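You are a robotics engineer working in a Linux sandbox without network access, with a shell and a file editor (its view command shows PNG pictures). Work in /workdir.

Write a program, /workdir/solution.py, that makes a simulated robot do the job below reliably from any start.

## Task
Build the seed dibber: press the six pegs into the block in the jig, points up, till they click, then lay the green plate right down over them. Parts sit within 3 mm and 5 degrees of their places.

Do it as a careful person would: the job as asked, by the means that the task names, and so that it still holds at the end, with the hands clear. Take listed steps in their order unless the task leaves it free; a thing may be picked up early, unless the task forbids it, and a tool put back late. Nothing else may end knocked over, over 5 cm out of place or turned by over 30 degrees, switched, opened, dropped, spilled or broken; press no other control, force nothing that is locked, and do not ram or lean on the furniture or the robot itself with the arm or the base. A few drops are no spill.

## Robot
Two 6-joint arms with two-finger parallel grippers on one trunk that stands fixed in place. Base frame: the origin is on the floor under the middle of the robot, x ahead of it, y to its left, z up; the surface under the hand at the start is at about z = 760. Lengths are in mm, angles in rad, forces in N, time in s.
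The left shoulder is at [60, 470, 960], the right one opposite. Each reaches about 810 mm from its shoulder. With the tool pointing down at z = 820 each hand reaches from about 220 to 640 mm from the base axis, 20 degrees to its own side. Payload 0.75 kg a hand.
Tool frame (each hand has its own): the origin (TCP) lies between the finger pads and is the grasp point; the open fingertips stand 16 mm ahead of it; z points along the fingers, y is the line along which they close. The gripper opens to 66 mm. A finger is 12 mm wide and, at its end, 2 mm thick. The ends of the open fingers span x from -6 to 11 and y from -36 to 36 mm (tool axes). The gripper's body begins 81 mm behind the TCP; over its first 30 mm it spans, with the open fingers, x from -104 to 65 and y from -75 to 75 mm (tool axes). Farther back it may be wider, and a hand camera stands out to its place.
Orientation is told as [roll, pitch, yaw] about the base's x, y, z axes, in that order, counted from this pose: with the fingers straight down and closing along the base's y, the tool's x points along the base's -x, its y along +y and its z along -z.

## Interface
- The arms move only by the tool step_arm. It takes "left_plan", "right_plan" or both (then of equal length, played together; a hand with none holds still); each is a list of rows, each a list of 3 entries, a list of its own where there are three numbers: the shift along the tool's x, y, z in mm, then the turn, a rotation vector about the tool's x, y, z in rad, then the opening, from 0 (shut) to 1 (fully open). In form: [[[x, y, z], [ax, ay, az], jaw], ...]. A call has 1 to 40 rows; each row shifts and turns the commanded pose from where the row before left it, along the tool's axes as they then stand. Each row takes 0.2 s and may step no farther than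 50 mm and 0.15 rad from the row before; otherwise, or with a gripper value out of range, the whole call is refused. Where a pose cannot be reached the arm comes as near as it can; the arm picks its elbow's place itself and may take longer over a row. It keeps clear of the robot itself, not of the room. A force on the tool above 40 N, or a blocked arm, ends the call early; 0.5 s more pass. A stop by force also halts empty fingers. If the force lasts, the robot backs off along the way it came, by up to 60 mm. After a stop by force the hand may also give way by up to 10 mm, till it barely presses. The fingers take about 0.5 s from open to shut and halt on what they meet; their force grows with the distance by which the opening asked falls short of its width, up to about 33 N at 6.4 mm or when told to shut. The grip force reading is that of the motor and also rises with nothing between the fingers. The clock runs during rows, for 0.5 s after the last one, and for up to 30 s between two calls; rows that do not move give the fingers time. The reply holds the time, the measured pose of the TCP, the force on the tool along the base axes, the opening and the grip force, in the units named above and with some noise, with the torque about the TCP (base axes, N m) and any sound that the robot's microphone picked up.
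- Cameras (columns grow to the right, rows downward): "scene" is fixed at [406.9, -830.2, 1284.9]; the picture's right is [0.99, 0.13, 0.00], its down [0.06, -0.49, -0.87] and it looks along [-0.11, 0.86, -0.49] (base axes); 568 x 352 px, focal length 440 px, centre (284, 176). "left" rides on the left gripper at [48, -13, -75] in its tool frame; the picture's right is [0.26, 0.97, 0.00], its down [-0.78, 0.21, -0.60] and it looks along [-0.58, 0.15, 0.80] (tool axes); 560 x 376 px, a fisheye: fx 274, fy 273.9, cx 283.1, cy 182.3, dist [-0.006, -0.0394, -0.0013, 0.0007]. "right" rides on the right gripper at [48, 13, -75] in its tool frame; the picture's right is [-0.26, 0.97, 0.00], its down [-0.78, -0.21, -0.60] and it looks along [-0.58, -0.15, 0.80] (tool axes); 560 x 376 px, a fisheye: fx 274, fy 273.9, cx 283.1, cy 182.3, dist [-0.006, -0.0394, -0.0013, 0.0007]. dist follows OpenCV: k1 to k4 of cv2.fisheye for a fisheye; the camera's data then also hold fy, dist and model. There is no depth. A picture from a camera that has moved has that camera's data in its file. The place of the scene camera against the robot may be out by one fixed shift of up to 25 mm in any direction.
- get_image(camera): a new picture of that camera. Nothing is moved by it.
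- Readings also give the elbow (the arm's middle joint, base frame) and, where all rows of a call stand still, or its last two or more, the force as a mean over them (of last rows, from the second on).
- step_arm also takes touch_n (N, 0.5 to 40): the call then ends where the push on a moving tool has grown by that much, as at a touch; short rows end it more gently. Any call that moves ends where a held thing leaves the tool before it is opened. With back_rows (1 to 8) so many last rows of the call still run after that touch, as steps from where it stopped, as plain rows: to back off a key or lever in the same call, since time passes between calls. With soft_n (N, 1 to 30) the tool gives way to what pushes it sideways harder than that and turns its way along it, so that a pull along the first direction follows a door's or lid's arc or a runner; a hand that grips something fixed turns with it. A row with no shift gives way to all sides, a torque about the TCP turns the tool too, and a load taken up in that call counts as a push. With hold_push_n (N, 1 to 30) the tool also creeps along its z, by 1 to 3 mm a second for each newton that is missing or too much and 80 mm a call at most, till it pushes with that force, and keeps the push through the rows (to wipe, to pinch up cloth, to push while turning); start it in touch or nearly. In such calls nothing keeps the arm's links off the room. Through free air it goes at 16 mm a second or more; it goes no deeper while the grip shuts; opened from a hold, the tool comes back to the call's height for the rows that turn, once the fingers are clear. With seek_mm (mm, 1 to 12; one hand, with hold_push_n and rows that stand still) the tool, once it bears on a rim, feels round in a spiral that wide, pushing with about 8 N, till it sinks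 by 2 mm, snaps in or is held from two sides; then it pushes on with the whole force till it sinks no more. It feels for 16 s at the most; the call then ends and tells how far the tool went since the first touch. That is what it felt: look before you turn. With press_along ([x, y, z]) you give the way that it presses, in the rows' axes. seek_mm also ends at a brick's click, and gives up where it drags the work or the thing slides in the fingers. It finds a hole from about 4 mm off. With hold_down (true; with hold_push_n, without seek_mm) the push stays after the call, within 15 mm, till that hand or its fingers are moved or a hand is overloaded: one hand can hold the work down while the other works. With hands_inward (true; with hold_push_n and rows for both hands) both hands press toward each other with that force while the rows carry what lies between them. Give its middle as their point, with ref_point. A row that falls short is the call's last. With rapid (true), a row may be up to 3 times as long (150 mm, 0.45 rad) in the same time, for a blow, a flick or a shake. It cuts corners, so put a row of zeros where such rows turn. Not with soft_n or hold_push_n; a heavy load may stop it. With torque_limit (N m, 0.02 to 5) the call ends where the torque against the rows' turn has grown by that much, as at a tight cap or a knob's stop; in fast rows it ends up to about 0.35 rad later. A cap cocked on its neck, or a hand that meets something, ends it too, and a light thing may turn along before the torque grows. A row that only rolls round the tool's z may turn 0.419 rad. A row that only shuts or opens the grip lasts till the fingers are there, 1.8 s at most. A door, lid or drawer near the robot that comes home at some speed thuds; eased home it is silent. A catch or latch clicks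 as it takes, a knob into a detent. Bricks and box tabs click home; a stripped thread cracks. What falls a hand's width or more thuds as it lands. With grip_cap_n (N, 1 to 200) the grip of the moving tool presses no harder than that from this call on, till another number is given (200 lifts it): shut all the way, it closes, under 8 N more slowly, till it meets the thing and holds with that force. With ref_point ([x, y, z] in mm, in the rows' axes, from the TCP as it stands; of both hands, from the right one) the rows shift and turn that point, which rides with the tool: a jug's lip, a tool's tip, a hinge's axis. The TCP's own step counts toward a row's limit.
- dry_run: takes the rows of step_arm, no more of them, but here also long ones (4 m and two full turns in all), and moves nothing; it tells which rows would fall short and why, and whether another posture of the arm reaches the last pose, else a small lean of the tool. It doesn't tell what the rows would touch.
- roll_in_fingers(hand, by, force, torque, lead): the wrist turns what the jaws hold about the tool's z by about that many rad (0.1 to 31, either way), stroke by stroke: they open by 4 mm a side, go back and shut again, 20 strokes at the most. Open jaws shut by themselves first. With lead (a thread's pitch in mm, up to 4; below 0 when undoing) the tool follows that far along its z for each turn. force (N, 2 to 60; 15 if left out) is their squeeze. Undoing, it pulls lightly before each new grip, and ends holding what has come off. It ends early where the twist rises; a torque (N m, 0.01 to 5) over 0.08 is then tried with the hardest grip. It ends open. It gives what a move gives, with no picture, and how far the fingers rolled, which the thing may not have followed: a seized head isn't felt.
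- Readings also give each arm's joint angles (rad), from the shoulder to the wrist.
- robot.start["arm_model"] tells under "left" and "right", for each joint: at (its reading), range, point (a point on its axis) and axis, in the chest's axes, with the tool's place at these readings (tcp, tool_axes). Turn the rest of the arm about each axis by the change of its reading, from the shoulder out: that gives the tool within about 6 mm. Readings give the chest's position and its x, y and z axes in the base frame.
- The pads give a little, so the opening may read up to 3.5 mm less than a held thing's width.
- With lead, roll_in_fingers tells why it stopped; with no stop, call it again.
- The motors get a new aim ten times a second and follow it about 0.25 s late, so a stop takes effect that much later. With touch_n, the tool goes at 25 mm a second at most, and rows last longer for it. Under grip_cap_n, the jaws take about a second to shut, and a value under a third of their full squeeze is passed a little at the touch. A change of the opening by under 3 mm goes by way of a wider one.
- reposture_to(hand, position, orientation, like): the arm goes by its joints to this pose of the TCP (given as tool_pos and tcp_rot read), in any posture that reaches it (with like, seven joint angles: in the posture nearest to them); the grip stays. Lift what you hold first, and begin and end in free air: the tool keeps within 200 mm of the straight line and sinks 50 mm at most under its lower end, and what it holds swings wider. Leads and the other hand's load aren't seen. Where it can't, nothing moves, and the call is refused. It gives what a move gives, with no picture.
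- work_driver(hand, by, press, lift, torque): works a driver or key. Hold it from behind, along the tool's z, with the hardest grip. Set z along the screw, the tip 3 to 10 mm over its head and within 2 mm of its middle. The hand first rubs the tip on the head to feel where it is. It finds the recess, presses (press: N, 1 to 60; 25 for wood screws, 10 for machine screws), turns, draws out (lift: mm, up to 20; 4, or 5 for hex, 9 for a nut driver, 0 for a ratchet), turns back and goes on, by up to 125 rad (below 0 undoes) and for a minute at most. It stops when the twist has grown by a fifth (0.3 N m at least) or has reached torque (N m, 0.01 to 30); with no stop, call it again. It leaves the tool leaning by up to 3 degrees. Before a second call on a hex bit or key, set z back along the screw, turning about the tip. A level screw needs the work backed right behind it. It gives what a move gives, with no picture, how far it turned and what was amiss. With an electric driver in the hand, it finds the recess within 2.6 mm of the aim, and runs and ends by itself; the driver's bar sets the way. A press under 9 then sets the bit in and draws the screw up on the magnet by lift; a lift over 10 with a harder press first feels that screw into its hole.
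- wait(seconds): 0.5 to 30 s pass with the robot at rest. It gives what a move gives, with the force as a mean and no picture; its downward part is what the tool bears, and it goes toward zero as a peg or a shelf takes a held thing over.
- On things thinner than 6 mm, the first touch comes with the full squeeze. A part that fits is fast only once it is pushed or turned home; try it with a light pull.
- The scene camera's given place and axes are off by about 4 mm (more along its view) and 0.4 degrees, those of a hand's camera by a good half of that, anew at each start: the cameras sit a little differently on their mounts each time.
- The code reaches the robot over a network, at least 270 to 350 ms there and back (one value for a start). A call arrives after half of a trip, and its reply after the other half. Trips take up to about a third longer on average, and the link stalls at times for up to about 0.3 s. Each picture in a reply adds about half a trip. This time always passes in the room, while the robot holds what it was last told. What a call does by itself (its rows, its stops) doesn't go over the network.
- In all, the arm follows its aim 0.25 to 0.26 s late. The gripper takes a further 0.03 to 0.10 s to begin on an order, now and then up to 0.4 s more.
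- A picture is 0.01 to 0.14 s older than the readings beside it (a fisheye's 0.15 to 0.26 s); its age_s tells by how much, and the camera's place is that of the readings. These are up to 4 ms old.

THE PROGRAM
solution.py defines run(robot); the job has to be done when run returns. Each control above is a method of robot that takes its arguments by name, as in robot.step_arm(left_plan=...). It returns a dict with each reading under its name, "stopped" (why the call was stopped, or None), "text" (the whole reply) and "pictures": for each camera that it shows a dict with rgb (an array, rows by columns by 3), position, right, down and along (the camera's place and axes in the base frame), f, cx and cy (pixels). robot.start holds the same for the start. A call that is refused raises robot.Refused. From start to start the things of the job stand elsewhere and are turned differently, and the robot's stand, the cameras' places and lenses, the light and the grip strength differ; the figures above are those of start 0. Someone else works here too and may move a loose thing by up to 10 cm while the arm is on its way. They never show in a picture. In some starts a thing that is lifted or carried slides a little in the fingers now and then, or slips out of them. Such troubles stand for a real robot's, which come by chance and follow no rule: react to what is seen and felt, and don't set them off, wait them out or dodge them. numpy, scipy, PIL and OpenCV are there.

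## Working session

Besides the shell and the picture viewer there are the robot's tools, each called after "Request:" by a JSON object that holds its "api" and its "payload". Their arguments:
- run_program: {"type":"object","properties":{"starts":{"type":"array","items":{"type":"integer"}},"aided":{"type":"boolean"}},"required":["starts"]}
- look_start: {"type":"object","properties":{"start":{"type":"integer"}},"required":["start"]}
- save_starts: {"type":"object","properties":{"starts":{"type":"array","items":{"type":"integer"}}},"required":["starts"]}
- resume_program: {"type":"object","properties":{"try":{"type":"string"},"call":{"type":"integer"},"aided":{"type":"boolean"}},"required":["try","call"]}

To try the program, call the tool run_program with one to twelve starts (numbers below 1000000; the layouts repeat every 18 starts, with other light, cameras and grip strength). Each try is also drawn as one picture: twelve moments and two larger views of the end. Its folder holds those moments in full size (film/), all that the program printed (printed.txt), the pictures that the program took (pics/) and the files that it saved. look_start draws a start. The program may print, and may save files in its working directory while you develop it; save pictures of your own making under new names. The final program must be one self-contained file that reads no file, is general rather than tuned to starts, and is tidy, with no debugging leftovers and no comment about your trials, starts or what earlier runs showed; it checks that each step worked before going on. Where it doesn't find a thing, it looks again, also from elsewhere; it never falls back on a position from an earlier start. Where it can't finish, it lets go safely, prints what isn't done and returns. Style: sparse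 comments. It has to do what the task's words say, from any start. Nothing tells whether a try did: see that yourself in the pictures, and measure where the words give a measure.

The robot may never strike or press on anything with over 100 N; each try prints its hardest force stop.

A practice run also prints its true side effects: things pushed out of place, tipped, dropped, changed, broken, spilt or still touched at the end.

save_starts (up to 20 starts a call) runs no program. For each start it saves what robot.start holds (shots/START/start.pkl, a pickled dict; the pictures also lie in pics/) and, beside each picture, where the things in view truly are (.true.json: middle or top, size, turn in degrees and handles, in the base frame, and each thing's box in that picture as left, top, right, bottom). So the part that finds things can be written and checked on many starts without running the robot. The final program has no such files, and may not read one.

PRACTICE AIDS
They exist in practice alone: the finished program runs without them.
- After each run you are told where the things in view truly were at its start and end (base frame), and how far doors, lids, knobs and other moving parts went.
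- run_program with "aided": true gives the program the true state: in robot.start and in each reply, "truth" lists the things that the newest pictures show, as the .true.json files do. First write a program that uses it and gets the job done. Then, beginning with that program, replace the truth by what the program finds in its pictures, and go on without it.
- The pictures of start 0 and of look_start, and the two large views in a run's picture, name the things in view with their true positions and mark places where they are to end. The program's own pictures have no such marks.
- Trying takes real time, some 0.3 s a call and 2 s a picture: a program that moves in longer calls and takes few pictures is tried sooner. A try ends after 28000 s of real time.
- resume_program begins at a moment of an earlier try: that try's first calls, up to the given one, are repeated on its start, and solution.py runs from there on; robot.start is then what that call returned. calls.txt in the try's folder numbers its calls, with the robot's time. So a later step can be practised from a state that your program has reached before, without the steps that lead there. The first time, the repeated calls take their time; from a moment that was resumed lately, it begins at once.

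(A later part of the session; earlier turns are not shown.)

View /workdir/pics/m1.png

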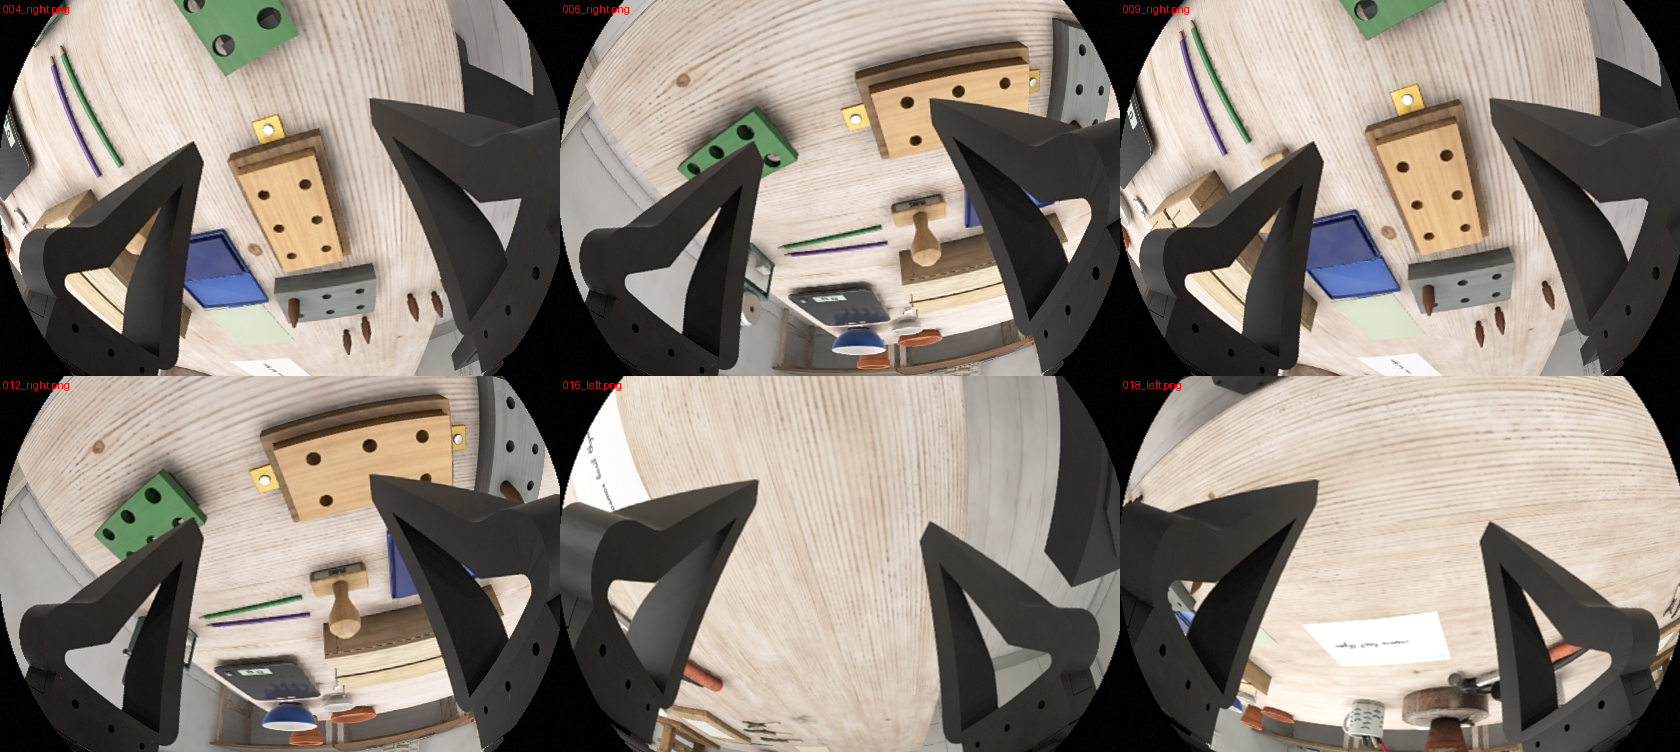

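```bash
cd /workdir/dev; ls; wc -l *.py; cat b.sh; cat job.py
```

```text
arm.py
b.sh
bench.py
calib.py
devtools.py
e1.py
e2.py
e3.py
e4.py
e5.py
ed.py
exp7.py
exp8.py
geo.py
job.py
lg.sh
mc.sh
mont.py
off.py
old
old2
pegs.py
pic.py
plan.py
plate.py
rs.py
stress.py
t10.py
t11.py
t12.py
t13.py
t14.py
t15.py
t16.py
t17.py
t18.py
t19.py
t20.py
t21.py
t22.py
t5.py
t6.py
t7.py
t8.py
t9.py
   183 arm.py
   156 bench.py
   329 calib.py
    42 devtools.py
   120 e1.py
     2 e2.py
   134 e3.py
    16 e4.py
    79 e5.py
     4 ed.py
    14 exp7.py
    16 exp8.py
   150 geo.py
   325 job.py
    10 mont.py
    39 off.py
   234 pegs.py
     5 pic.py
   134 plan.py
    81 plate.py
     6 rs.py
    43 stress.py
    11 t10.py
    22 t11.py
    16 t12.py
    17 t13.py
     5 t14.py
    12 t15.py
    13 t16.py
    15 t17.py
    11 t18.py
    17 t19.py
    27 t20.py
    17 t21.py
    14 t22.py
     9 t5.py
     6 t6.py
    14 t7.py
    30 t8.py
     7 t9.py
  2385 total
#!/bin/bash
# usage: b.sh [run_dir call [extra.py]]
cd /workdir/dev; cat geo.py calib.py pegs.py plate.py arm.py bench.py plan.py job.py devtools.py $3 > ../solution.py
[ -n "$1" ] && echo "RESUME=('$1',$2)" >> ../solution.py
python3 -m py_compile ../solution.py; rm -rf ../__pycache__; date


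MAX_SETBACKS = 14
# Aims round a hole, x away from the shoulder. They fall a little short, as pressing drags the peg outward.
AIMS = np.vstack([0 * X, -1.8 * circle(6)[[0, 2, 4, 3, 1, 5]], -3.3 * circle(8)]) - 0.4 * X


@contextlib.contextmanager
def reported():
    """Prints what went wrong in a step, so that the job can go on or end in order."""
    try:
        yield
    except Exception as trouble:
        print("Setback:", trouble if isinstance(trouble, Setback) else repr(trouble))
        LOG(__import__("traceback").format_exc() if not isinstance(trouble, Setback) else "")


class Job(Bench):
    variety, laid, done = 0.0, False, False

    def pick(self, arm, peg, grip):
        self.travel(arm, peg.frame() @ grip, AJAR)
        view, seen = self.snap(arm), peg
        for gone in [p for p in self.pegs if absent(view, p, self.boxes)]:
            self.lose(gone)
            raise Setback("a peg is no longer where it was")
        for _ in range(4):
            seen = refit_peg(view, seen, self.boxes)
            if seen is None:
                self.lose(peg)
                raise Setback("the peg is not seen where it was")
            options = np.array([seen.frame() @ grip @ pose(X * d) for d in (0, -1, 1, -2, 2)])
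            goal = options[np.minimum(self.clearance(options), 3.5).argmax()] if peg.upright else raised(options[0], 0.8)
            miss = arm.tool[:3, 3] - goal[:3, 3]
            LOG("pick", seen.foot - peg.foot, getattr(seen, "support", 0), round(getattr(seen, "share", 0), 2), miss)
            if norm(miss[:2]) < 2.5 and -3 < miss[2] < (3.5 if peg.upright else 1.5):
                break
            arm.approach(goal, 1.8, 2)
            view = arm.view()
        arm.grip(0)
        if not 11.5 < arm.opening < 16.5:
            self.lose(peg)
            raise Setback("the fingers did not close on the peg")
        self.pegs.remove(peg)
        held, arm.source = seen.moved(inv(arm.tool)), arm.tool
        arm.hold(Peg(held.foot * [1, 0, 1], held.axis * [1, 0, 1]))

    def gauge(self, arm, view):
        if arm.opening < 5:
            raise Setback("the peg has left the fingers")
        before = arm.held
        arm.hold(held_peg(view, self.cal.mount(arm.side), before))
        if before.axis @ arm.held.axis < math.cos(0.35):
            raise Setback("the peg has turned in the fingers")

    def aim(self, arm, place, grip, height=0.0):
        """The tool pose that has the held peg that high over the place."""
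        R = (place.frame() @ grip)[:3, :3]
        R = rot(np.cross(R @ arm.held.axis, place.axis)) @ R
        return pose(place.foot + Z * height - R @ arm.held.foot, R)

    def let_go(self, arm, opening=AJAR):
        arm.relax()
        arm.grip(opening)

    def put(self, arm, place, hole, grip):
        self.travel(arm, self.aim(arm, place, grip))
        if hole is None:
            self.gauge(arm, self.snap(arm))
            arm.approach(self.aim(arm, place, grip, 4), 3)
            arm.move(self.aim(arm, place, grip, -2), 1.5)
        else:
            self.insert(arm, hole, grip)
        standing = arm.held.moved(arm.tool)
        self.let_go(arm)
        if hole is None or hole[0] is RACK:
            self.pegs.append(self.at_rest(standing))

    def find_hole(self, arm, hole, grip):
        """Sets the peg down lightly at one aim after the other, till it sinks in."""
        board, clicks = hole[0], arm.clicks

        def sunk(depth):
            seat = self.seat(*hole)
            return pose(rot(Z * arm.bearing(seat.foot)) @ offset) @ self.aim(arm, seat, grip, TENON - depth)
        for attempt, offset in enumerate(AIMS):
            if attempt % 3 == 0:
                arm.move(sunk(-32), 8)
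                self.cal.loosen(board, 1.0)
                self.gauge(arm, self.snap(arm))
            if self.clearance(sunk(6)[None])[0] < -0.5:
                raise Setback("the peg has slid too far in the fingers")
            arm.approach(sunk(-3), 1.1)
            arm.move(sunk(8), 1.6)
            LOG("entered", apply(arm.tool, arm.held.foot) - self.seat(*hole).at(TENON), arm.reply[arm.side + "_contact_force"], attempt)
            if arm.depth_in(board) < 3.8:
                arm.press(sunk(arm.depth_in(board) + 1), (4, 7))
                if arm.clicks == clicks:
                    self.gauge(arm, arm.view())
                LOG("nudged", apply(arm.tool, arm.held.foot) - self.seat(*hole).at(TENON))
            if arm.clicks > clicks or arm.depth_in(board) > 3.8:
                return
        raise Setback("the peg did not find its hole")

    def insert(self, arm, hole, grip):
        (board, i), clicks = hole, arm.clicks
        self.find_hole(arm, hole, grip)
        if board is BLOCK:
            if arm.clicks == clicks:
                found = Peg(np.r_[apply(arm.tool, arm.held.foot)[:2], BLOCK.top - 8.5])
                arm.press(self.aim(arm, found, grip), (6, 12, 16, 17))
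            if arm.clicks > clicks:
                self.clicked.add(i)
            else:
                arm.relax()
                self.gauge(arm, arm.view())
                if arm.depth_in(BLOCK) < 4:
                    raise Setback("the peg did not go into its hole")
            self.filled.add(i)

    def peg_in_block(self, i, views):
        seat = self.seat(BLOCK, i)
        peg = fit_peg(views, Peg(seat.at(2)), self.boxes, (1.5, 1.5, 3, 0.02, 0.02), (9, 5, 3))
        LOG("measure", i, peg.foot - seat.foot, peg.axis * 57.3, peg.support, peg.share)
        if peg.support < 12 or peg.share < 0.3:
            self.filled.remove(i)
            self.lost.append(seat.foot)
            raise Setback("the peg is not in its hole")
        return peg

    def press_home(self, i):
        """Takes the peg by its cone, where the fingers can't slide, and presses till it clicks."""
        arm, grip = Planner(self).grip_in_block(i)
        clicks = arm.clicks
        self.travel(arm, self.seat(BLOCK, i).frame() @ grip, AJAR)
        self.cal.loosen(BLOCK, 1.0)
        view = self.snap(arm)
        foot = view.on_plane(view.pixels(self.peg_in_block(i, [view]).at(TENON)), BLOCK.top + 3)
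        goal = raised(Peg(foot).frame() @ grip, 5)
        arm.approach(goal, 1.3)
        arm.grip(0)
        if arm.opening > 5:
            arm.press(goal, (8, 14, 18, 22, 26))
        self.let_go(arm)
        if arm.clicks == clicks and self.peg_in_block(i, self.block_views()).at(TENON)[2] > BLOCK.top + 1.5:
            raise Setback("the peg did not click")
        self.clicked.add(i)

    def block_views(self):
        return [self.look(self.right, self.plate_seat[:3, 3], turn, 0.25, 190) for turn in (1.0, -1.0)]

    @property
    def plate_seat(self):
        return raised(self.cal.place(BLOCK), PLATE.size[2])

    def laying(self, arm, grips):
        """For grips on the plate, the tool's poses that lay it either way round, and their costs."""
        tools = np.array([self.plate_seat @ pose(R=rot(Z * turn)) @ grips for turn in (0, math.pi)])
        return tools, arm.strain(tools) + arm.strain(raised(tools, 55))

    def plate_grip(self):
        shapes = np.array(list(itertools.product(range(-30, 31, 15), (15, 12, 10, 8, 6), (0, math.pi), LEANS[9:-9])))
        grips = np.array([pose([x, 0, 4.9 * abs(math.sin(lean)) - depth], attitude(spin, lean)) @ pose(-FINGERTIP)
                          for x, depth, spin, lean in shapes])
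        tools = self.plate @ grips
        base = abs(shapes[:, 0]) / 3 + 60 / shapes[:, 1] + 30 * shapes[:, 3] ** 2 + self.variety * np.random.random(len(grips))
        base += 8 * np.maximum(2 - self.clearance(tools, OPEN, self.boxes[:-1]), 0)
        costs = np.array([base + arm.strain(tools) + arm.strain(raised(tools, 65)) + self.laying(arm, grips)[1].min(0)
                          for arm in self.arms])
        if not np.isfinite(costs).any():
            raise Setback("the plate is out of reach")
        arm, grip = np.unravel_index(costs.argmin(), costs.shape)
        LOG("plate grip", SIDES[arm], shapes[grip], costs.min())
        return self.arms[arm], grips[grip]

    def take_plate(self):
        self.search_plate()
        arm, grip = self.plate_grip()
        self.travel(arm, self.plate @ grip, OPEN)
        for height in (22, 0):
            seen = refit_plate(arm.view(), self.plate)
            if seen is None or norm(seen[:3, 3] - self.plate[:3, 3]) > 15:
                raise Setback("the plate is not seen where it was")
            LOG("plate", seen[:3, 3], np.degrees(rotvec(seen[:3, :3])))
            self.plate = seen
            arm.approach(raised(seen @ grip, height), 2.0, 2)
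        arm.grip(0)
        if not -5 < arm.opening - PLATE.size[1] < 2:
            raise Setback("the fingers did not close on the plate")
        if self.rest is None and abs(self.plate[2, 3] - PLATE.top) < 5:
            self.rest = raised(self.plate, -PLATE.size[2])
        arm.plate, arm.source = inv(arm.tool) @ self.plate, arm.tool
        arm.plate[1, 3] = 0
        arm.load = apply(arm.plate, np.array(list(itertools.product((-0.5, 0.5), (-0.5, 0.5), [-1]))) * PLATE.size)

    def lay_plate(self, arm):
        tools, costs = self.laying(arm, inv(arm.plate))
        way = (costs + 0.5 * abs(self.cal.joints(arm.side, tools) - arm.q).max(1)).argmin()

        def over(height):
            return raised(self.laying(arm, inv(arm.plate))[0][way], height)
        self.travel(arm, over(0))
        for look in range(4):
            seen = refit_plate(arm.view(), arm.tool @ arm.plate)
            LOG("held plate", arm.plate[:3, 3], None if seen is None else (inv(arm.tool) @ seen)[:3, 3], arm.opening)
            if arm.opening < PLATE.size[1] - 8:
                raise Setback("the plate has left the fingers")
            if seen is not None:
                arm.plate = inv(arm.tool) @ seen
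            if look and norm(arm.tool[:3, 3] - over(45)[:3, 3]) < 3:
                break
            arm.approach(over(45), 1.5, 2)
        arm.move(over(20), 2.5)
        if arm.tool[2, 3] > over(28)[2, 3]:
            raise Setback("the plate rests on the points of the pegs")
        tips = apply(over(0), hand_points(PLATE.size[1]))[:, 2].min()
        arm.move(over(max(BLOCK.top - tips, -2)), 2)
        LOG("lowered", arm.tool[:3, 3] - over(0)[:3, 3], BLOCK.top - tips)
        self.let_go(arm, OPEN)
        self.plate, self.laid = self.plate_seat, True

    def plate_gap(self):
        """How far the plate's highest corner stands above where it belongs."""
        views, seat, pegs = self.block_views(), self.plate_seat, [self.seat(BLOCK, i) for i in range(6)]
        fits = [fit_plate(views, guess, (2, 2, 10, 5, 5, 1), pegs) for guess in rivals(seat)]
        T, share = max(fits, key=lambda fit: fit[1])
        LOG("laid", T[:3, 3] - seat[:3, 3], np.degrees(rotvec(T[:3, :3] @ seat[:3, :3].T)), round(share, 2))
        if share < 0.25 or norm(T[:2, 3] - seat[:2, 3]) > 6:
            self.laid = False
            raise Setback("the plate is not over the pegs")
        return T[2, 3] - seat[2, 3] + abs(T[2, :2]) @ PLATE.size[:2] / 2

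    def press_plate(self):
        """Presses on the plate with the shut fingers, between the pegs of each half."""
        for x in (-20, 20):
            tools = np.array([self.plate_seat @ pose(X * x, attitude(spin, 0)) @ pose(-FINGERTIP)
                              for spin in np.arange(4) * math.pi / 2])
            arm = min(self.arms, key=lambda a: a.strain(tools).min())
            goal = tools[arm.strain(tools).argmin()]
            self.travel(arm, goal, 0)
            arm.approach(raised(goal, 36), 1.5)
            for height in (24, 12, 0):
                arm.move(raised(goal, height), 2.5)
                if arm.tool[2, 3] > goal[2, 3] + height + 8:
                    break
            else:
                arm.press(goal, [6])

    def step(self):
        """Does the next thing that the state of the job calls for."""
        for arm in self.arms:
            if arm.held:
                return self.put(arm, *Planner(self, arm.held).place_for_held(arm))
            if arm.plate is not None:
                return self.lay_plate(arm)
        if self.filled - self.clicked:
            self.press_home(min(self.filled - self.clicked))
        elif self.missing and (self.lost or not self.pegs):
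            self.search_pegs(8 if self.pegs else None)
            if self.missing and not self.pegs:
                raise Setback("a peg was not found")
        elif self.pegs:
            arm, peg, grip, destination = Planner(self).next_move()
            self.pick(arm, peg, grip)
            self.put(arm, *destination)
        elif not self.laid:
            self.take_plate()
        elif self.plate_gap() > 2.2:
            self.press_plate()
            raise Setback("the plate was not right down")
        else:
            self.done = True

    def recover(self, arm):
        """Finds out what the hand still holds, and opens it if that is nothing."""
        if arm.jaw:
            return
        arm.grip(0)
        if arm.opening < 5:
            if arm.held:
                self.lost += [arm.tool[:3, 3], arm.source[:3, 3]]
            if arm.plate is not None:
                self.laid = norm(arm.tool[:2, 3] - self.plate_seat[:2, 3]) < 50
            self.rise(arm)
        if arm.opening < 5 or not len(arm.load):
            arm.grip(min(OPEN, max(AJAR, arm.opening + 12)))

    def build(self):
        for setbacks in range(MAX_SETBACKS):
            self.variety = min(0.5 * setbacks, 3)
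            with reported():
                for arm in self.arms:
                    self.recover(arm)
                if not self.cal.settled:
                    self.survey()
                CHECKPOINT(self)
                while not self.done:
                    self.step()
                    CHECKPOINT(self)
                return

    def withdraw(self, arm):
        """Puts back what the hand still holds, and takes it out of the way."""
        with reported():
            self.recover(arm)
            if len(arm.load):
                self.travel(arm, arm.source)
                arm.approach(raised(arm.source, 1), 2)
        with reported():
            if len(arm.load):
                self.let_go(arm, AJAR if arm.held else OPEN)
            self.park(arm)

    def undone(self):
        counts = ((6 - len(self.filled), "not in the block"), (len(self.filled - self.clicked), "not clicked home"))
        notes = ["%d peg(s) %s" % count for count in counts if count[0]]
        return notes + ["the plate is not confirmed to be right down" if self.laid else "the plate is not laid"]


def run(robot):
    job = Job(robot)
    job.build()
    for arm in sorted(job.arms, key=lambda a: a in job.parked):
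        job.withdraw(arm)
    print("The dibber is built." if job.done else "Not done: " + "; ".join(job.undone()))
```

```bash
cd /workdir/dev; cat geo.py calib.py bench.py
```

```text
import contextlib
import copy
import functools
import itertools
import math
import re

import cv2
import numpy as np
from scipy import ndimage
from scipy.optimize import least_squares
from scipy.spatial.transform import Rotation

X, Y, Z = np.eye(3)
DOWN = np.diag([-1.0, 1.0, -1.0])


def rot(v):
    return cv2.Rodrigues(np.asarray(v, float))[0]


def rotvec(R):
    return Rotation.from_matrix(R).as_rotvec()


def unit(v):
    return v / np.linalg.norm(v, axis=-1, keepdims=True)


def norm(v):
    return np.linalg.norm(v, axis=-1)


def wrap(a, period=2 * math.pi):
    return (a + period / 2) % period - period / 2


def pose(p=(0, 0, 0), R=np.eye(3)):
    T = np.eye(4)
    T[:3, :3], T[:3, 3] = R, p
    return T


def inv(T):
    return pose(-T[:3, :3].T @ T[:3, 3], T[:3, :3].T)


def apply(T, pts):
    return np.asarray(pts, float) @ T[:3, :3].T + T[:3, 3]


UPPER, FORE, HAND, BEND = 305.85, 300.0, 199.74, 0.19596
LINK_TO_TOOL = np.array([[0.0, 0, 1], [0, 1, 0], [-1, 0, 0]])


def chain(shoulder, q):
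    R0 = rot(Z * q[0])
    elbow = shoulder + R0 @ [math.sin(q[1] + BEND), 0, math.cos(q[1] + BEND)] * UPPER
    R2 = R0 @ rot(Y * (q[1] + q[2] - math.pi / 2))
    wrist = elbow + R2[:, 0] * FORE
    R4 = R2 @ rot(X * q[3]) @ rot(Y * q[4])
    T = pose(wrist + R4[:, 0] * HAND, R4 @ rot(X * q[5]) @ LINK_TO_TOOL)
    axes = np.array([Z, R0[:, 1], R0[:, 1], R2[:, 0], R4[:, 1], R4[:, 0]])
    points = np.array([shoulder, shoulder, elbow, wrist, wrist, wrist])
    return T, axes, points


def fk(shoulder, q):
    return chain(shoulder, q)[0]


def jacobian(shoulder, q):
    T, axes, points = chain(shoulder, q)
    return np.hstack([np.cross(axes, T[:3, 3] - points), axes]).T


def ik(shoulder, T):
    """Joint angles for one or many tool poses; the elbow comes out straight where a pose is too far."""
    shape, T = T.shape[:-2], T.reshape(-1, 4, 4)
    w = T[:, :3, 3] - HAND * T[:, :3, 2] - shoulder
    d, waist = norm(w), np.arctan2(w[:, 1], w[:, 0])
    knee = np.arccos(np.clip((d * d - UPPER ** 2 - FORE ** 2) / (2 * UPPER * FORE), -1, 1))
    upper = np.arccos(w[:, 2] / d) - np.arctan2(FORE * np.sin(knee), UPPER + FORE * np.cos(knee))
    fore = Rotation.from_euler("ZY", np.c_[waist, upper + knee - math.pi / 2]).as_matrix()
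    M = fore.swapaxes(1, 2) @ T[:, :3, :3] @ LINK_TO_TOOL.T
    return np.c_[waist, upper - BEND, knee + BEND, np.arctan2(M[:, 1, 0], -M[:, 2, 0]),
                 np.arccos(np.clip(M[:, 0, 0], -1, 1)), np.arctan2(M[:, 0, 1], M[:, 0, 2])].reshape(shape + (6,))


def hand_parts(opening):
    """Both ends of each part as (z, x from, x to, y from, y to) in tool axes; the hand is mirrored in y."""
    h = opening / 2
    body = [(-50, -75, -26, 33, h, h + 30), (-72, -110, -28, 30, 0, 80), (-62, -104, 32, 71, 0, 38),
            (-80, -131, -110, -54, 0, 28), (-110, -240, -45, 45, 0, 40)]
    finger = [(16, -1.5, 8.3, h, h + 2.5), (-50, -26, 33, h, h + 27)]
    return np.array([finger] + [[(b[0], *b[2:]), b[1:]] for b in body], float)


def slices(part):
    return np.linspace(*part, int((part[0, 0] - part[1, 0]) / 10) + 2)


@functools.cache
def hand_points(opening):
    return np.array([(x, sign * y, z) for part in hand_parts(opening) for z, x0, x1, *ys in slices(part)
                     for x in (x0, (x0 + x1) / 2, x1) for y in ys for sign in (-1, 1)])


def hand_distance(pts, opening):
    x, y, z, squares = pts[..., 0], abs(pts[..., 1]), pts[..., 2], []
    for a, b in hand_parts(opening):
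        u = np.clip((z - a[0]) / (b[0] - a[0]), 0, 1)
        level, x0, x1, y0, y1 = (m + (n - m) * u for m, n in zip(a, b))
        squares.append((z - level) ** 2 + (x - np.clip(x, x0, x1)) ** 2 + (y - np.clip(y, y0, y1)) ** 2)
    return np.sqrt(np.min(squares, 0))


def read_pose(reply, side):
    return pose(reply[side + "_tool_pos"], Rotation.from_euler("xyz", reply[side + "_tcp_rot"]).as_matrix() @ DOWN)


class Lens:
    def __init__(self, pic):
        self.f = np.array([pic["f"], pic.get("fy", pic["f"])])
        self.c = np.array([pic["cx"], pic["cy"]])
        self.k = pic.get("dist")
        self.angles = np.linspace(0, 1.4, 1401)
        self.radii = self.radius(self.angles)

    def radius(self, t):
        if self.k is None:
            return np.tan(t)
        s = t * t
        return t * (1 + s * (self.k[0] + s * (self.k[1] + s * (self.k[2] + s * self.k[3]))))

    def project(self, P):
        r = np.hypot(P[..., 0], P[..., 1]) + 1e-9
        t = np.minimum(np.arctan2(r, P[..., 2]), 1.4)
        return P[..., :2] * (self.radius(t) / r)[..., None] * self.f + self.c

    def rays(self, px):
        m = (np.asarray(px, float) - self.c) / self.f
        r = norm(m) + 1e-9
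        t = np.interp(r, self.radii, self.angles)
        return np.concatenate([m * (np.sin(t) / r)[..., None], np.cos(t)[..., None]], -1)


def cam_pose(pic):
    R = np.array([pic["right"], pic["down"], pic["along"]], float).T
    return pose(pic["position"], Rotation.from_matrix(R).as_matrix())


TABLE = 760.0
SIDES = ("left", "right")
MOUNT = {"left": pose([47.7, -12.65, -75.05], rot([-0.5436, -0.4189, 1.2652])),
         "right": pose([47.7, 12.65, -75.05], rot([-0.448, -0.5828, 1.7602]))}
FINGER_EDGES = np.array([[(-1.4, -0.17, 16), (-12.0, 2.7, -14)], [(8.28, -0.17, 16), (-1.4, -0.17, 16)],
                         [(14.38, 14.63, -14), (8.28, 1.96, 16)]])


class Board:
    """A flat part with two rows of three holes."""

    def __init__(self, name, index, size, top, pitch, bore):
        self.name, self.size, self.top, self.bore = name, np.array(size, float), TABLE + top, bore
        self.holes = np.array([[i * pitch[0], j * pitch[1] / 2, 0] for i in (-1, 0, 1) for j in (-1, 1)], float)
        self.slot = slice(3 * index, 3 * index + 3)

    def coloured(self, c):
        r, g, b = np.moveaxis(c, -1, 0)
        if self is BLOCK:
            return (r > 110) & (b < 0.8 * r) & (g > 0.6 * r) & (b < 0.87 * g)
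        if self is PLATE:
            return (g > 1.2 * r + 5) & (g > 1.15 * b)
        return (g > 45) & (r < 1.17 * g) & (r > 0.75 * g) & (abs(b - g) < 0.22 * g)


BLOCK = Board("block", 0, (128, 64, 30), 30, (40, 36), 5.4)
RACK = Board("rack", 1, (126, 84, 26), 26, (42, 42), 6.3)
PLATE = Board("plate", 2, (120, 59, 10), 28, (40, 36), 8.25)
BOARDS = (BLOCK, RACK)


def sample(img, px):
    px = np.asarray(px, np.float32)
    flat = px.reshape(-1, px.shape[-2], 2)
    return cv2.remap(img, flat[..., 0], flat[..., 1], cv2.INTER_LINEAR).reshape(px.shape[:-1] + img.shape[2:])


def circle(n):
    t = np.arange(n) * 2 * math.pi / n
    return np.c_[np.cos(t), np.sin(t), np.zeros(n)]


def edge_offsets(profiles, steps):
    slope = np.gradient(profiles, axis=1)
    near = abs(steps - steps[slope.argmax(1), None]) < 2.6
    weight = np.maximum(slope - 0.4 * slope.max(1, keepdims=True), 0) * near + 1e-9
    return weight @ steps / weight.sum(1)


def rigid_fit(a, b):
    p, q = (a - a.mean(0))[:, :2], (b - b.mean(0))[:, :2]
    R = rot(Z * math.atan2((p[:, 0] * q[:, 1] - p[:, 1] * q[:, 0]).sum(), (p * q).sum()))
    return pose(b.mean(0) - R @ a.mean(0), R)


def heading(T):
    return math.atan2(T[1, 0], T[0, 0])


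def derivative(f, x, step=1e-3):
    y = f(x)
    return y, np.array([f(x + d) - y for d in np.eye(len(x)) * step]).T / step


class View:
    def __init__(self, side, pic, q, opening):
        self.side, self.q, self.opening = side, q, opening
        self.img = pic["rgb"].astype(np.float32)
        self.smooth = cv2.GaussianBlur(self.img, (0, 0), 0.8)
        self.linear = 255 * (self.img / 255) ** 2.2
        self.lens = Lens(pic)
        self.cam = cam_pose(pic)
        self.tool = None
        self.marks, self.finger_marks, self.cache = [], None, {}

    def pixels(self, pts):
        return self.lens.project(apply(inv(self.cam), pts))

    def on_plane(self, px, height):
        d = self.lens.rays(px) @ self.cam[:3, :3].T
        return self.cam[:3, 3] + d * ((height - self.cam[2, 3]) / np.minimum(d[..., 2:], -1e-3))

    def edges(self, guide, px, out, reach):
        """Where guide rises most on the line through each pixel, made exact by the colours on both sides."""
        steps, near = np.arange(-reach, reach + 0.1, 0.25), np.arange(-2.5, 2.6, 0.25)
        slope = np.gradient(sample(guide, px[:, None] + out[:, None] * steps[:, None]), axis=1)
        rough = px + out * steps[(slope * (1 - 0.4 * abs(steps) / reach)).argmax(1), None]
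        colours = sample(self.linear, rough[:, None] + out[:, None] * near[:, None])
        change = colours[:, -1:] - colours[:, :1]
        return rough + out * edge_offsets((colours * change).sum(2), near)[:, None]

    def spots(self, board):
        """Pixels of the round dark spots that are ringed by the board's colour."""
        if "spots" not in self.cache:
            self.cache["spots"] = found = []
            g = self.smooth[..., 1]
            for size, level in ((17, 0.55), (55, 0.55), (55, 0.33)):
                dark = g < level * cv2.morphologyEx(g, cv2.MORPH_CLOSE, np.ones((size, size), np.uint8))
                for c in cv2.findContours(dark.astype(np.uint8), cv2.RETR_LIST, cv2.CHAIN_APPROX_NONE)[0]:
                    area = cv2.contourArea(c)
                    if not 12 < area < 3000 or len(c) < 8:
                        continue
                    mid, axes, turn = cv2.fitEllipse(c)
                    oval = abs(area - math.pi * axes[0] * axes[1] / 4) < 0.1 * area and axes[0] > 0.35 * axes[1]
                    if oval and all(norm(p - mid) > 4 for p, _ in found):
                        ring = circle(24) * [axes[0] * 0.55 + 2, axes[1] * 0.55 + 2, 0] @ rot(-Z * math.radians(turn))
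                        found.append((np.array(mid), np.median(sample(self.smooth, ring[:, :2] + mid), 0)))
        return np.array([p for p, colour in self.cache["spots"] if board.coloured(colour)]).reshape(-1, 2)

    def hole(self, board, centre):
        """The exact middle of a hole near centre, or None if its rim isn't seen clearly."""
        img, ring, radius = self.linear[..., 1], circle(32), board.bore
        steps = np.arange(-3.5, 3.6, 0.25)
        for _ in range(4):
            px = self.pixels(centre + radius * ring)
            along = np.roll(px, -1, 0) - np.roll(px, 1, 0)
            out = unit(np.c_[-along[:, 1], along[:, 0]] + 1e-9)
            profiles = sample(img, px[:, None] + out[:, None] * steps[:, None])
            bright = profiles[:, 14:].max(1)
            clear = bright - profiles[:, 2] > 0.3 * np.median(bright)
            if clear.sum() < 28:
                return None
            edge = self.on_plane(px + out * edge_offsets(profiles, steps)[:, None], board.top)
            A, b = (ring + Z)[clear], norm(edge - centre)[clear]
            x = np.linalg.lstsq(A, b, rcond=None)[0]
            centre, radius = centre + x * [1, 1, 0], x[2]
            if abs(radius - board.bore) > 2:
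                return None
        return centre if abs(radius / board.bore - 0.99) < 0.08 and np.std(A @ x - b) < 0.35 else None

    def holes(self, board):
        guesses = self.on_plane(self.spots(board), board.top)
        found = [self.hole(board, c) for c in guesses if norm(c - self.cam[:3, 3]) < 480]
        return np.array([c for c in found if c is not None]).reshape(-1, 3)

    def face_score(self, board, T, holes):
        """How well the colour round the given holes fills the board's face at T."""
        colour = np.median(sample(self.smooth, self.pixels(holes[:, None] + circle(8) * (board.bore + 2))), (0, 1))
        face = np.array([[u, v, 0] for u in np.linspace(-0.45, 0.45, 13) for v in np.linspace(-0.42, 0.42, 7)])
        face = face * board.size
        face = face[norm(face[:, None] - board.holes).min(1) > board.bore + 3]
        seen = sample(self.smooth, self.pixels(apply(T, face)))
        like = board.coloured(seen) & (abs(np.log((seen[:, 1] + 1) / colour[1])) < 0.3)
        return like.mean() - 2 * (~like & (seen[:, 2] > 1.15 * colour[2])).mean()

    def find_board(self, board, holes, tolerance):
        fits = {}
        for i, j in itertools.combinations(range(len(holes)), 2):
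            for a, b in itertools.permutations(range(6), 2):
                if a < 3 and abs(norm(holes[i] - holes[j]) - norm(board.holes[a] - board.holes[b])) < 2 * tolerance:
                    gaps = norm(apply(rigid_fit(board.holes[[a, b]], holes[[i, j]]), board.holes)[:, None] - holes)
                    match = np.where(gaps.min(1) < tolerance, gaps.argmin(1), -1)
                    hit = match >= 0
                    if hit.sum() >= 3 and tuple(match) not in fits and tuple(match[::-1]) not in fits:
                        T = rigid_fit(board.holes[hit], holes[match[hit]])
                        face = self.face_score(board, T, holes[match[hit]])
                        fits[tuple(match)] = (0.2 * hit.sum() + face, T)
        ranked = sorted(fits.values(), key=lambda f: -f[0])
        if ranked and ranked[0][0] > 1.25 and (len(ranked) == 1 or ranked[0][0] > ranked[1][0] + 0.25):
            return ranked[0][1]
        return None


class Calibration:
    """Joint errors, camera mounts and board places, estimated together from holes and fingertips in the pictures."""

    ARM_SPREAD = np.r_[15, 15, 15, 40, 30, 50, 0.1, 2, 4, 15, 12, 4, [8] * 12, 2.5, 2.5, 3, 4, 4, 4, 2]
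    PLAY = np.array([0.8, 0.8, 1.2, 2.0, 2.0, 3.0])

    def __init__(self, shoulders):
        self.shoulders = shoulders
        n = len(self.ARM_SPREAD)
        self.slots = {side: slice(6 + i * n, 6 + (i + 1) * n) for i, side in enumerate(SIDES)}
        self.x, self.prior = np.zeros(6 + 2 * n), np.zeros(6 + 2 * n)
        self.cov = np.diag(np.r_[[50] * 6, self.ARM_SPREAD, self.ARM_SPREAD] ** 2)
        self.posterior, self.known, self.pending, self.settled = self.cov, set(), [], False
        self.play = {side: np.zeros(6) for side in SIDES}

    def place(self, board, x=None):
        p = (self.x if x is None else x)[board.slot]
        return pose([p[0], p[1], board.top], rot(Z * p[2] / 50))

    def errors(self, side, q, x):
        p = x[self.slots[side]]
        _, upper, bend, roll, pitch, _ = q.T
        sin_fore, cos_fore, sin_pitch = np.sin(upper + bend), np.cos(upper + bend), np.sin(pitch)
        wrist = 0.55 * (sin_fore * np.cos(pitch) * np.cos(roll) + cos_fore * sin_pitch)
        elbow = 3.1 * sin_fore + wrist
        load = np.array([0 * wrist, elbow + 5.4 * np.sin(upper + BEND) - 7, elbow - 3,
                         -0.55 * sin_fore * sin_pitch * np.sin(roll), wrist, 0 * wrist]).T
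        return (p[:6] + p[6:12] * load + p[12:18] * np.sin(q) + p[18:24] * np.cos(q)) / 1000

    def shoulder(self, side, x):
        return self.shoulders[side] + Z * x[self.slots[side]][30]

    def tool(self, side, q, x=None, play=None):
        x, play = self.x if x is None else x, self.play[side] if play is None else play
        return fk(self.shoulder(side, x), q + self.errors(side, q, x) + play / 1000)

    def mount(self, side, x=None):
        p = (self.x if x is None else x)[self.slots[side]]
        return MOUNT[side] @ pose(p[24:27], rot(p[27:30] / 1000))

    def joints(self, side, T):
        """Motor angles that truly put the tool at T."""
        q = want = ik(self.shoulder(side, self.x), T) - self.play[side] / 1000
        for _ in range(3):
            q = want - self.errors(side, q, self.x)
        return q

    def residuals(self, view, x, play):
        mount = self.mount(view.side, x)
        out = [np.zeros(0)]
        if view.marks:
            places = {board: self.place(board, x) for board in {m[0] for m in view.marks}}
            pts = [apply(places[board], board.holes[i]) for board, i, _ in view.marks]
            cam = self.tool(view.side, view.q, x, play) @ mount
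            out.append((view.lens.project(apply(inv(cam), pts)) - [m[2] for m in view.marks]).ravel() / 0.15)
        if view.finger_marks:
            pts, px, normals = view.finger_marks
            out.append(((view.lens.project(apply(inv(mount), pts)) - px) * normals).sum(1) / 1.2)
        return np.concatenate(out)

    def solve(self, views, rounds):
        x, plays, prior_info = self.x.copy(), [np.zeros(6) for _ in views], np.linalg.inv(self.cov)
        for k in range(rounds):
            H, g, steps = prior_info.copy(), prior_info @ (self.prior - x), []
            for view, play in zip(views, plays):
                used = np.r_[0:6, self.slots[view.side]]

                def misfit(d):
                    moved = x.copy()
                    moved[used] += d[6:]
                    return self.residuals(view, moved, play + d[:6])
                r, J = derivative(misfit, np.zeros(6 + len(used)))
                weight = 1 / np.sqrt(1 + (r / 2) ** 2) if k > 1 else np.ones(len(r))
                r, P, J = r * weight, J[:, :6] * weight[:, None], J[:, 6:] * weight[:, None]
                r = r - P @ play
                W = np.linalg.inv(np.eye(len(r)) + P * self.PLAY ** 2 @ P.T)
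                H[np.ix_(used, used)] += J.T @ W @ J
                g[used] -= J.T @ W @ r
                steps.append((used, r, J, (P * self.PLAY ** 2).T @ W))
            dx = np.linalg.solve(H, g)
            x = x + dx
            plays = [-gain @ (r + J @ dx[used]) for used, r, J, gain in steps]
        return x, np.linalg.inv(H), plays

    def locate(self, view, play=None):
        view.tool = self.tool(view.side, view.q, play=play)
        view.cam = view.tool @ self.mount(view.side)

    def loosen(self, board, spread, T=None):
        if T is not None:
            self.x[board.slot] = self.prior[board.slot] = T[0, 3], T[1, 3], heading(T) * 50
        self.cov[board.slot, board.slot] += np.eye(3) * spread ** 2

    def mark_fingers(self, view):
        pts, along = [], []
        for sign in (-1, 1):
            for (a, b), n in zip(FINGER_EDGES, (8, 4, 8)):
                for u in np.linspace(0, 1, n + 4)[2:-2]:
                    pts.append((a + (b - a) * u + Y * view.opening / 2) * [1, sign, 1])
                    along.append(unit(b - a) * [sign, 1, sign])
        pts, to_cam = np.array(pts), inv(self.mount(view.side))
        px = view.lens.project(apply(to_cam, pts))
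        t = unit(view.lens.project(apply(to_cam, pts + along)) - px)
        out = np.c_[-t[:, 1], t[:, 0]]
        reach = 4 if any(v.side == view.side for v in self.pending) else 15
        steps = np.arange(-reach, reach + 0.1, 0.25)
        profiles = sample(view.img.max(2), px[:, None] + out[:, None] * steps[:, None])
        offset = edge_offsets(profiles, steps)
        edge = px + out * offset[:, None]
        inner, outer = (sample(view.smooth, edge + out * d) for d in (-3, 3))
        clear = (inner.max(1) < 65) & (np.ptp(inner, axis=1) < 14) & (outer.max(1) > inner.max(1) + 70)
        clear &= abs(offset) < reach - 1.5
        if clear.sum() > 10:
            view.finger_marks = pts[clear], edge[clear], out[clear]

    def doubt(self, side, q, board):
        """How far (mm) the board may be from where that hand's camera expects it."""
        def seen(x):
            return apply(inv(self.tool(side, q, x) @ self.mount(side, x)), self.place(board, x)[:3, 3])
        J = derivative(seen, self.x)[1]
        return math.sqrt(np.trace(J @ self.posterior @ J.T))

    def mark_holes(self, view, board):
        holes = view.holes(board)
        if not len(holes):
            return
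        doubt = self.doubt(view.side, view.q, board)
        tolerance = 2.5 if self.settled else 5.0

        def pairs(T):
            gaps = norm(apply(T, board.holes)[:, None] - holes)
            return [(board, i, view.pixels(holes[gaps[i].argmin()])) for i in range(6) if gaps[i].min() < tolerance]
        old = self.place(board)
        marks = pairs(old) if doubt < 5 else []
        T = view.find_board(board, holes, tolerance) if len(marks) < len(holes) else None
        if T is not None and len(pairs(T)) > len(marks):
            if T[:3, 0] @ old[:3, 0] < 0:
                T = T @ pose(R=rot(Z * math.pi))
            if board not in self.known or norm(T[:3, 3] - old[:3, 3]) > 8 + 4 * doubt:
                for v in self.pending:
                    v.marks = [m for m in v.marks if m[0] is not board]
                self.loosen(board, 50, T)
                self.known.add(board)
            marks = pairs(T)
        view.marks += marks

    def add(self, view):
        self.locate(view)
        for board in BOARDS:
            self.mark_holes(view, board)
        if not self.settled:
            self.mark_fingers(view)
        elif not view.marks:
            return
        self.pending.append(view)
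        self.x, cov, plays = self.solve(self.pending, 4)
        for v, play in zip(self.pending, plays):
            self.locate(v, play)
        self.posterior, self.play[view.side] = cov, plays[-1]
        if self.settled:
            self.settle()

    def settle(self):
        self.prior, self.cov, self.pending, self.settled = self.x.copy(), self.posterior, [], True


SAFE_HEIGHT = TABLE + 84
JIG, REST = np.array([146.0, 82, 18]), np.array([100.0, 44, 18])
STAND_FRONT, STAND_TOP = 200.0, 856.0


def box_distance(pts, T, size):
    p = apply(inv(T), pts)
    out = np.concatenate([abs(p[..., :2]) - size[:2] / 2, p[..., 2:]], -1)
    return norm(np.maximum(out, 0)) + np.minimum(out.max(-1), 0)


class Bench:
    """What is known of the things on the table, and the ways to look at them."""

    def __init__(self, robot):
        start = robot.start
        chest = np.round(start["chest position"])
        self.cal = Calibration({s: chest + start["arm_model"][s]["point"][1] for s in SIDES})
        self.left, self.right = self.arms = [Arm(robot, side, self.cal) for side in SIDES]
        self.pegs, self.lost, self.plate, self.rest = [], [], None, None
        self.parked, self.filled, self.clicked = set(), set(), set()
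        for arm in (self.right, self.left):
            self.cal.add(arm.view(start["pictures"][arm.side]))

    @property
    def boxes(self):
        boxes = [(self.cal.place(b), b.size) for b in BOARDS] + [(raised(self.cal.place(BLOCK), -12), JIG)]
        return boxes + [(T, size) for T, size in ((self.rest, REST), (self.plate, PLATE.size)) if T is not None]

    def middle(self, board):
        return self.cal.place(board)[:3, 3]

    def seat(self, board, i):
        return Peg(apply(self.cal.place(board), board.holes[i] - Z * TENON))

    def clearance(self, tools, opening=AJAR, boxes=None):
        """How far the hand stays from the table and the boards at each of these poses."""
        hand = hand_points(opening) @ tools[:, :3, :3].swapaxes(1, 2) + tools[:, None, :3, 3]
        gaps, low = hand[..., 2] - TABLE, hand[..., 2] < BLOCK.top + 6
        gaps[low] = np.min([gaps[low]] + [box_distance(hand[low], T, size) for T, size in boxes or self.boxes], 0)
        gaps = np.minimum(gaps, np.maximum(hand[..., 0] - STAND_FRONT, hand[..., 2] - STAND_TOP))
        # The far side of the table holds other things, which aren't mapped.
        astray = (hand[..., 0] > self.middle(BLOCK)[0] + 100) & (hand[..., 2] < SAFE_HEIGHT)
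        return np.where(astray, np.minimum(gaps, 0), gaps).min(1)

    def above(self, arm, T):
        return raised(T, max(0, SAFE_HEIGHT - apply(T, arm.body)[:, 2].min()))

    def rise(self, arm):
        goal = self.above(arm, arm.tool)
        height = goal[2, 3] - arm.tool[2, 3]
        if height > 4:
            clear = raised(arm.tool, min(height, 16))
            arm.follow(arm.line(arm.tool, clear, 5.5) + arm.line(clear, arm.within_reach(goal), 15))

    def park(self, arm):
        if arm not in self.parked:
            self.rise(arm)
            arm.swing(pose(arm.shoulder + [270, 40 * np.sign(arm.shoulder[1]), 30], attitude(0)))
            self.parked.add(arm)

    def travel(self, arm, goal, opening=0):
        self.park(self.left if arm is self.right else self.right)
        self.parked.discard(arm)
        self.rise(arm)
        arm.jaw = opening
        arm.swing(arm.within_reach(self.above(arm, goal)))

    def snap(self, arm):
        view = arm.view()
        self.cal.add(view)
        return view

    def look(self, arm, target, turn, lean, distance):
        R, eye = attitude(arm.bearing(target) + turn, lean), MOUNT[arm.side][:3, 3]
        sight = unit(np.array([-0.36, -eye[1] / 120, 0.93]))
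        goal = self.above(arm, pose(target - R @ (eye + distance * sight), R))
        self.travel(arm, arm.within_reach(goal, 0.5), OPEN)
        return self.snap(arm)

    def scan(self, near):
        """Views of the table, beginning with the parts next to that point."""
        spots = np.array([(x, y, TABLE) for x in (320, 470) for y in range(-480, 400, 160)])
        spots = [np.r_[near[:2], TABLE]] + sorted(spots, key=lambda spot: norm(spot - near))
        for spot, (turn, lean) in itertools.product(spots, ((0.9, 0), (-0.7, 0.1))):
            yield self.look(self.left if spot[1] > 0 else self.right, spot, turn, lean, 240)

    def survey(self):
        for board, arm in ((BLOCK, self.right), (RACK, self.left)):
            views = self.scan(arm.tool[:3, 3] + 70 * X)
            if board not in self.cal.known and not any(board in self.cal.known for _ in views):
                raise Setback("the %s was not found" % board.name)
        for board, *how in ((RACK, 1.9, -0.2, 230), (RACK, 0.8, 0, 220), (RACK, 0, 0.45, 230), (BLOCK, 0, 0.3, 260),
                            (RACK, -0.8, -0.1, 220), (RACK, -1.9, 0.1, 220)):
            self.look(self.left, self.middle(board), *how)
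        for board, *how in ((BLOCK, -1.5, 0, 190), (BLOCK, -0.3, -0.35, 190), (BLOCK, 0, 0.45, 200),
                            (RACK, 0, 0.3, 240), (RACK, 0.9, 0.1, 240), (BLOCK, 2.0, 0, 190)):
            self.look(self.right, self.middle(board), *how)
        views = self.cal.pending
        self.cal.settle()
        self.note_pegs(views)
        plates = [T for T in map(find_plate, views) if T is not None]
        self.plate = plates[-1] if plates else None

    def at_rest(self, peg):
        """The seen peg put exactly on what bears it."""
        if 20 < peg.tilt < 70:
            return peg
        upright, middle = peg.tilt <= 20, peg.at(22)
        axis = Z if upright else unit(peg.axis * [1, 1, 0])
        levels = [TABLE] + [T[2, 3] for T, size in self.boxes if box_distance(middle * [1, 1, 0], T, size) < 0]
        if upright and len(levels) > 1:
            levels.append(RACK.top - TENON)
        heights = np.array(levels) + (22 if upright else PEG_RADIUS)
        height = heights[abs(heights - middle[2]).argmin()]
        return Peg(np.r_[middle[:2], height] - 22 * axis, axis) if abs(height - middle[2]) < 4 else peg

    @property
    def missing(self):
        return 6 - len(self.pegs) - len(self.filled)

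    def note_pegs(self, views):
        known = self.pegs + [self.seat(BLOCK, i).moved(pose(Z * h)) for i in self.filled for h in (0, 5)]
        for peg in sorted(find_pegs(views, self.boxes, known), key=lambda p: -p.support)[:self.missing]:
            LOG("found", peg.foot, peg.axis * 10, peg.support, peg.share)
            gaps = [norm(peg.foot - self.seat(BLOCK, i).at(2)) for i in range(6)]
            if min(gaps) < 6:
                self.filled.add(int(np.argmin(gaps)))
            else:
                self.pegs.append(self.at_rest(peg))

    def lose(self, peg):
        self.pegs.remove(peg)
        self.lost.append(peg.foot)

    def search_pegs(self, limit=None):
        views = []
        near, self.lost = np.mean(self.lost or [self.middle(RACK)], 0), []
        for view in itertools.islice(self.scan(near), limit):
            views.append(view)
            if len(views) % 2 == 0:
                self.pegs = [p for p in self.pegs if not all(absent(v, p, self.boxes) for v in views[-2:])]
                self.note_pegs(views[-6:])
                if not self.missing:
                    return

    def search_plate(self):
        near = self.middle(BLOCK) - 200 * Y if self.plate is None else self.plate[:3, 3]
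        for view in self.scan(near):
            T = find_plate(view)
            if T is not None:
                self.plate = T
                return
        raise Setback("the plate was not found")
```

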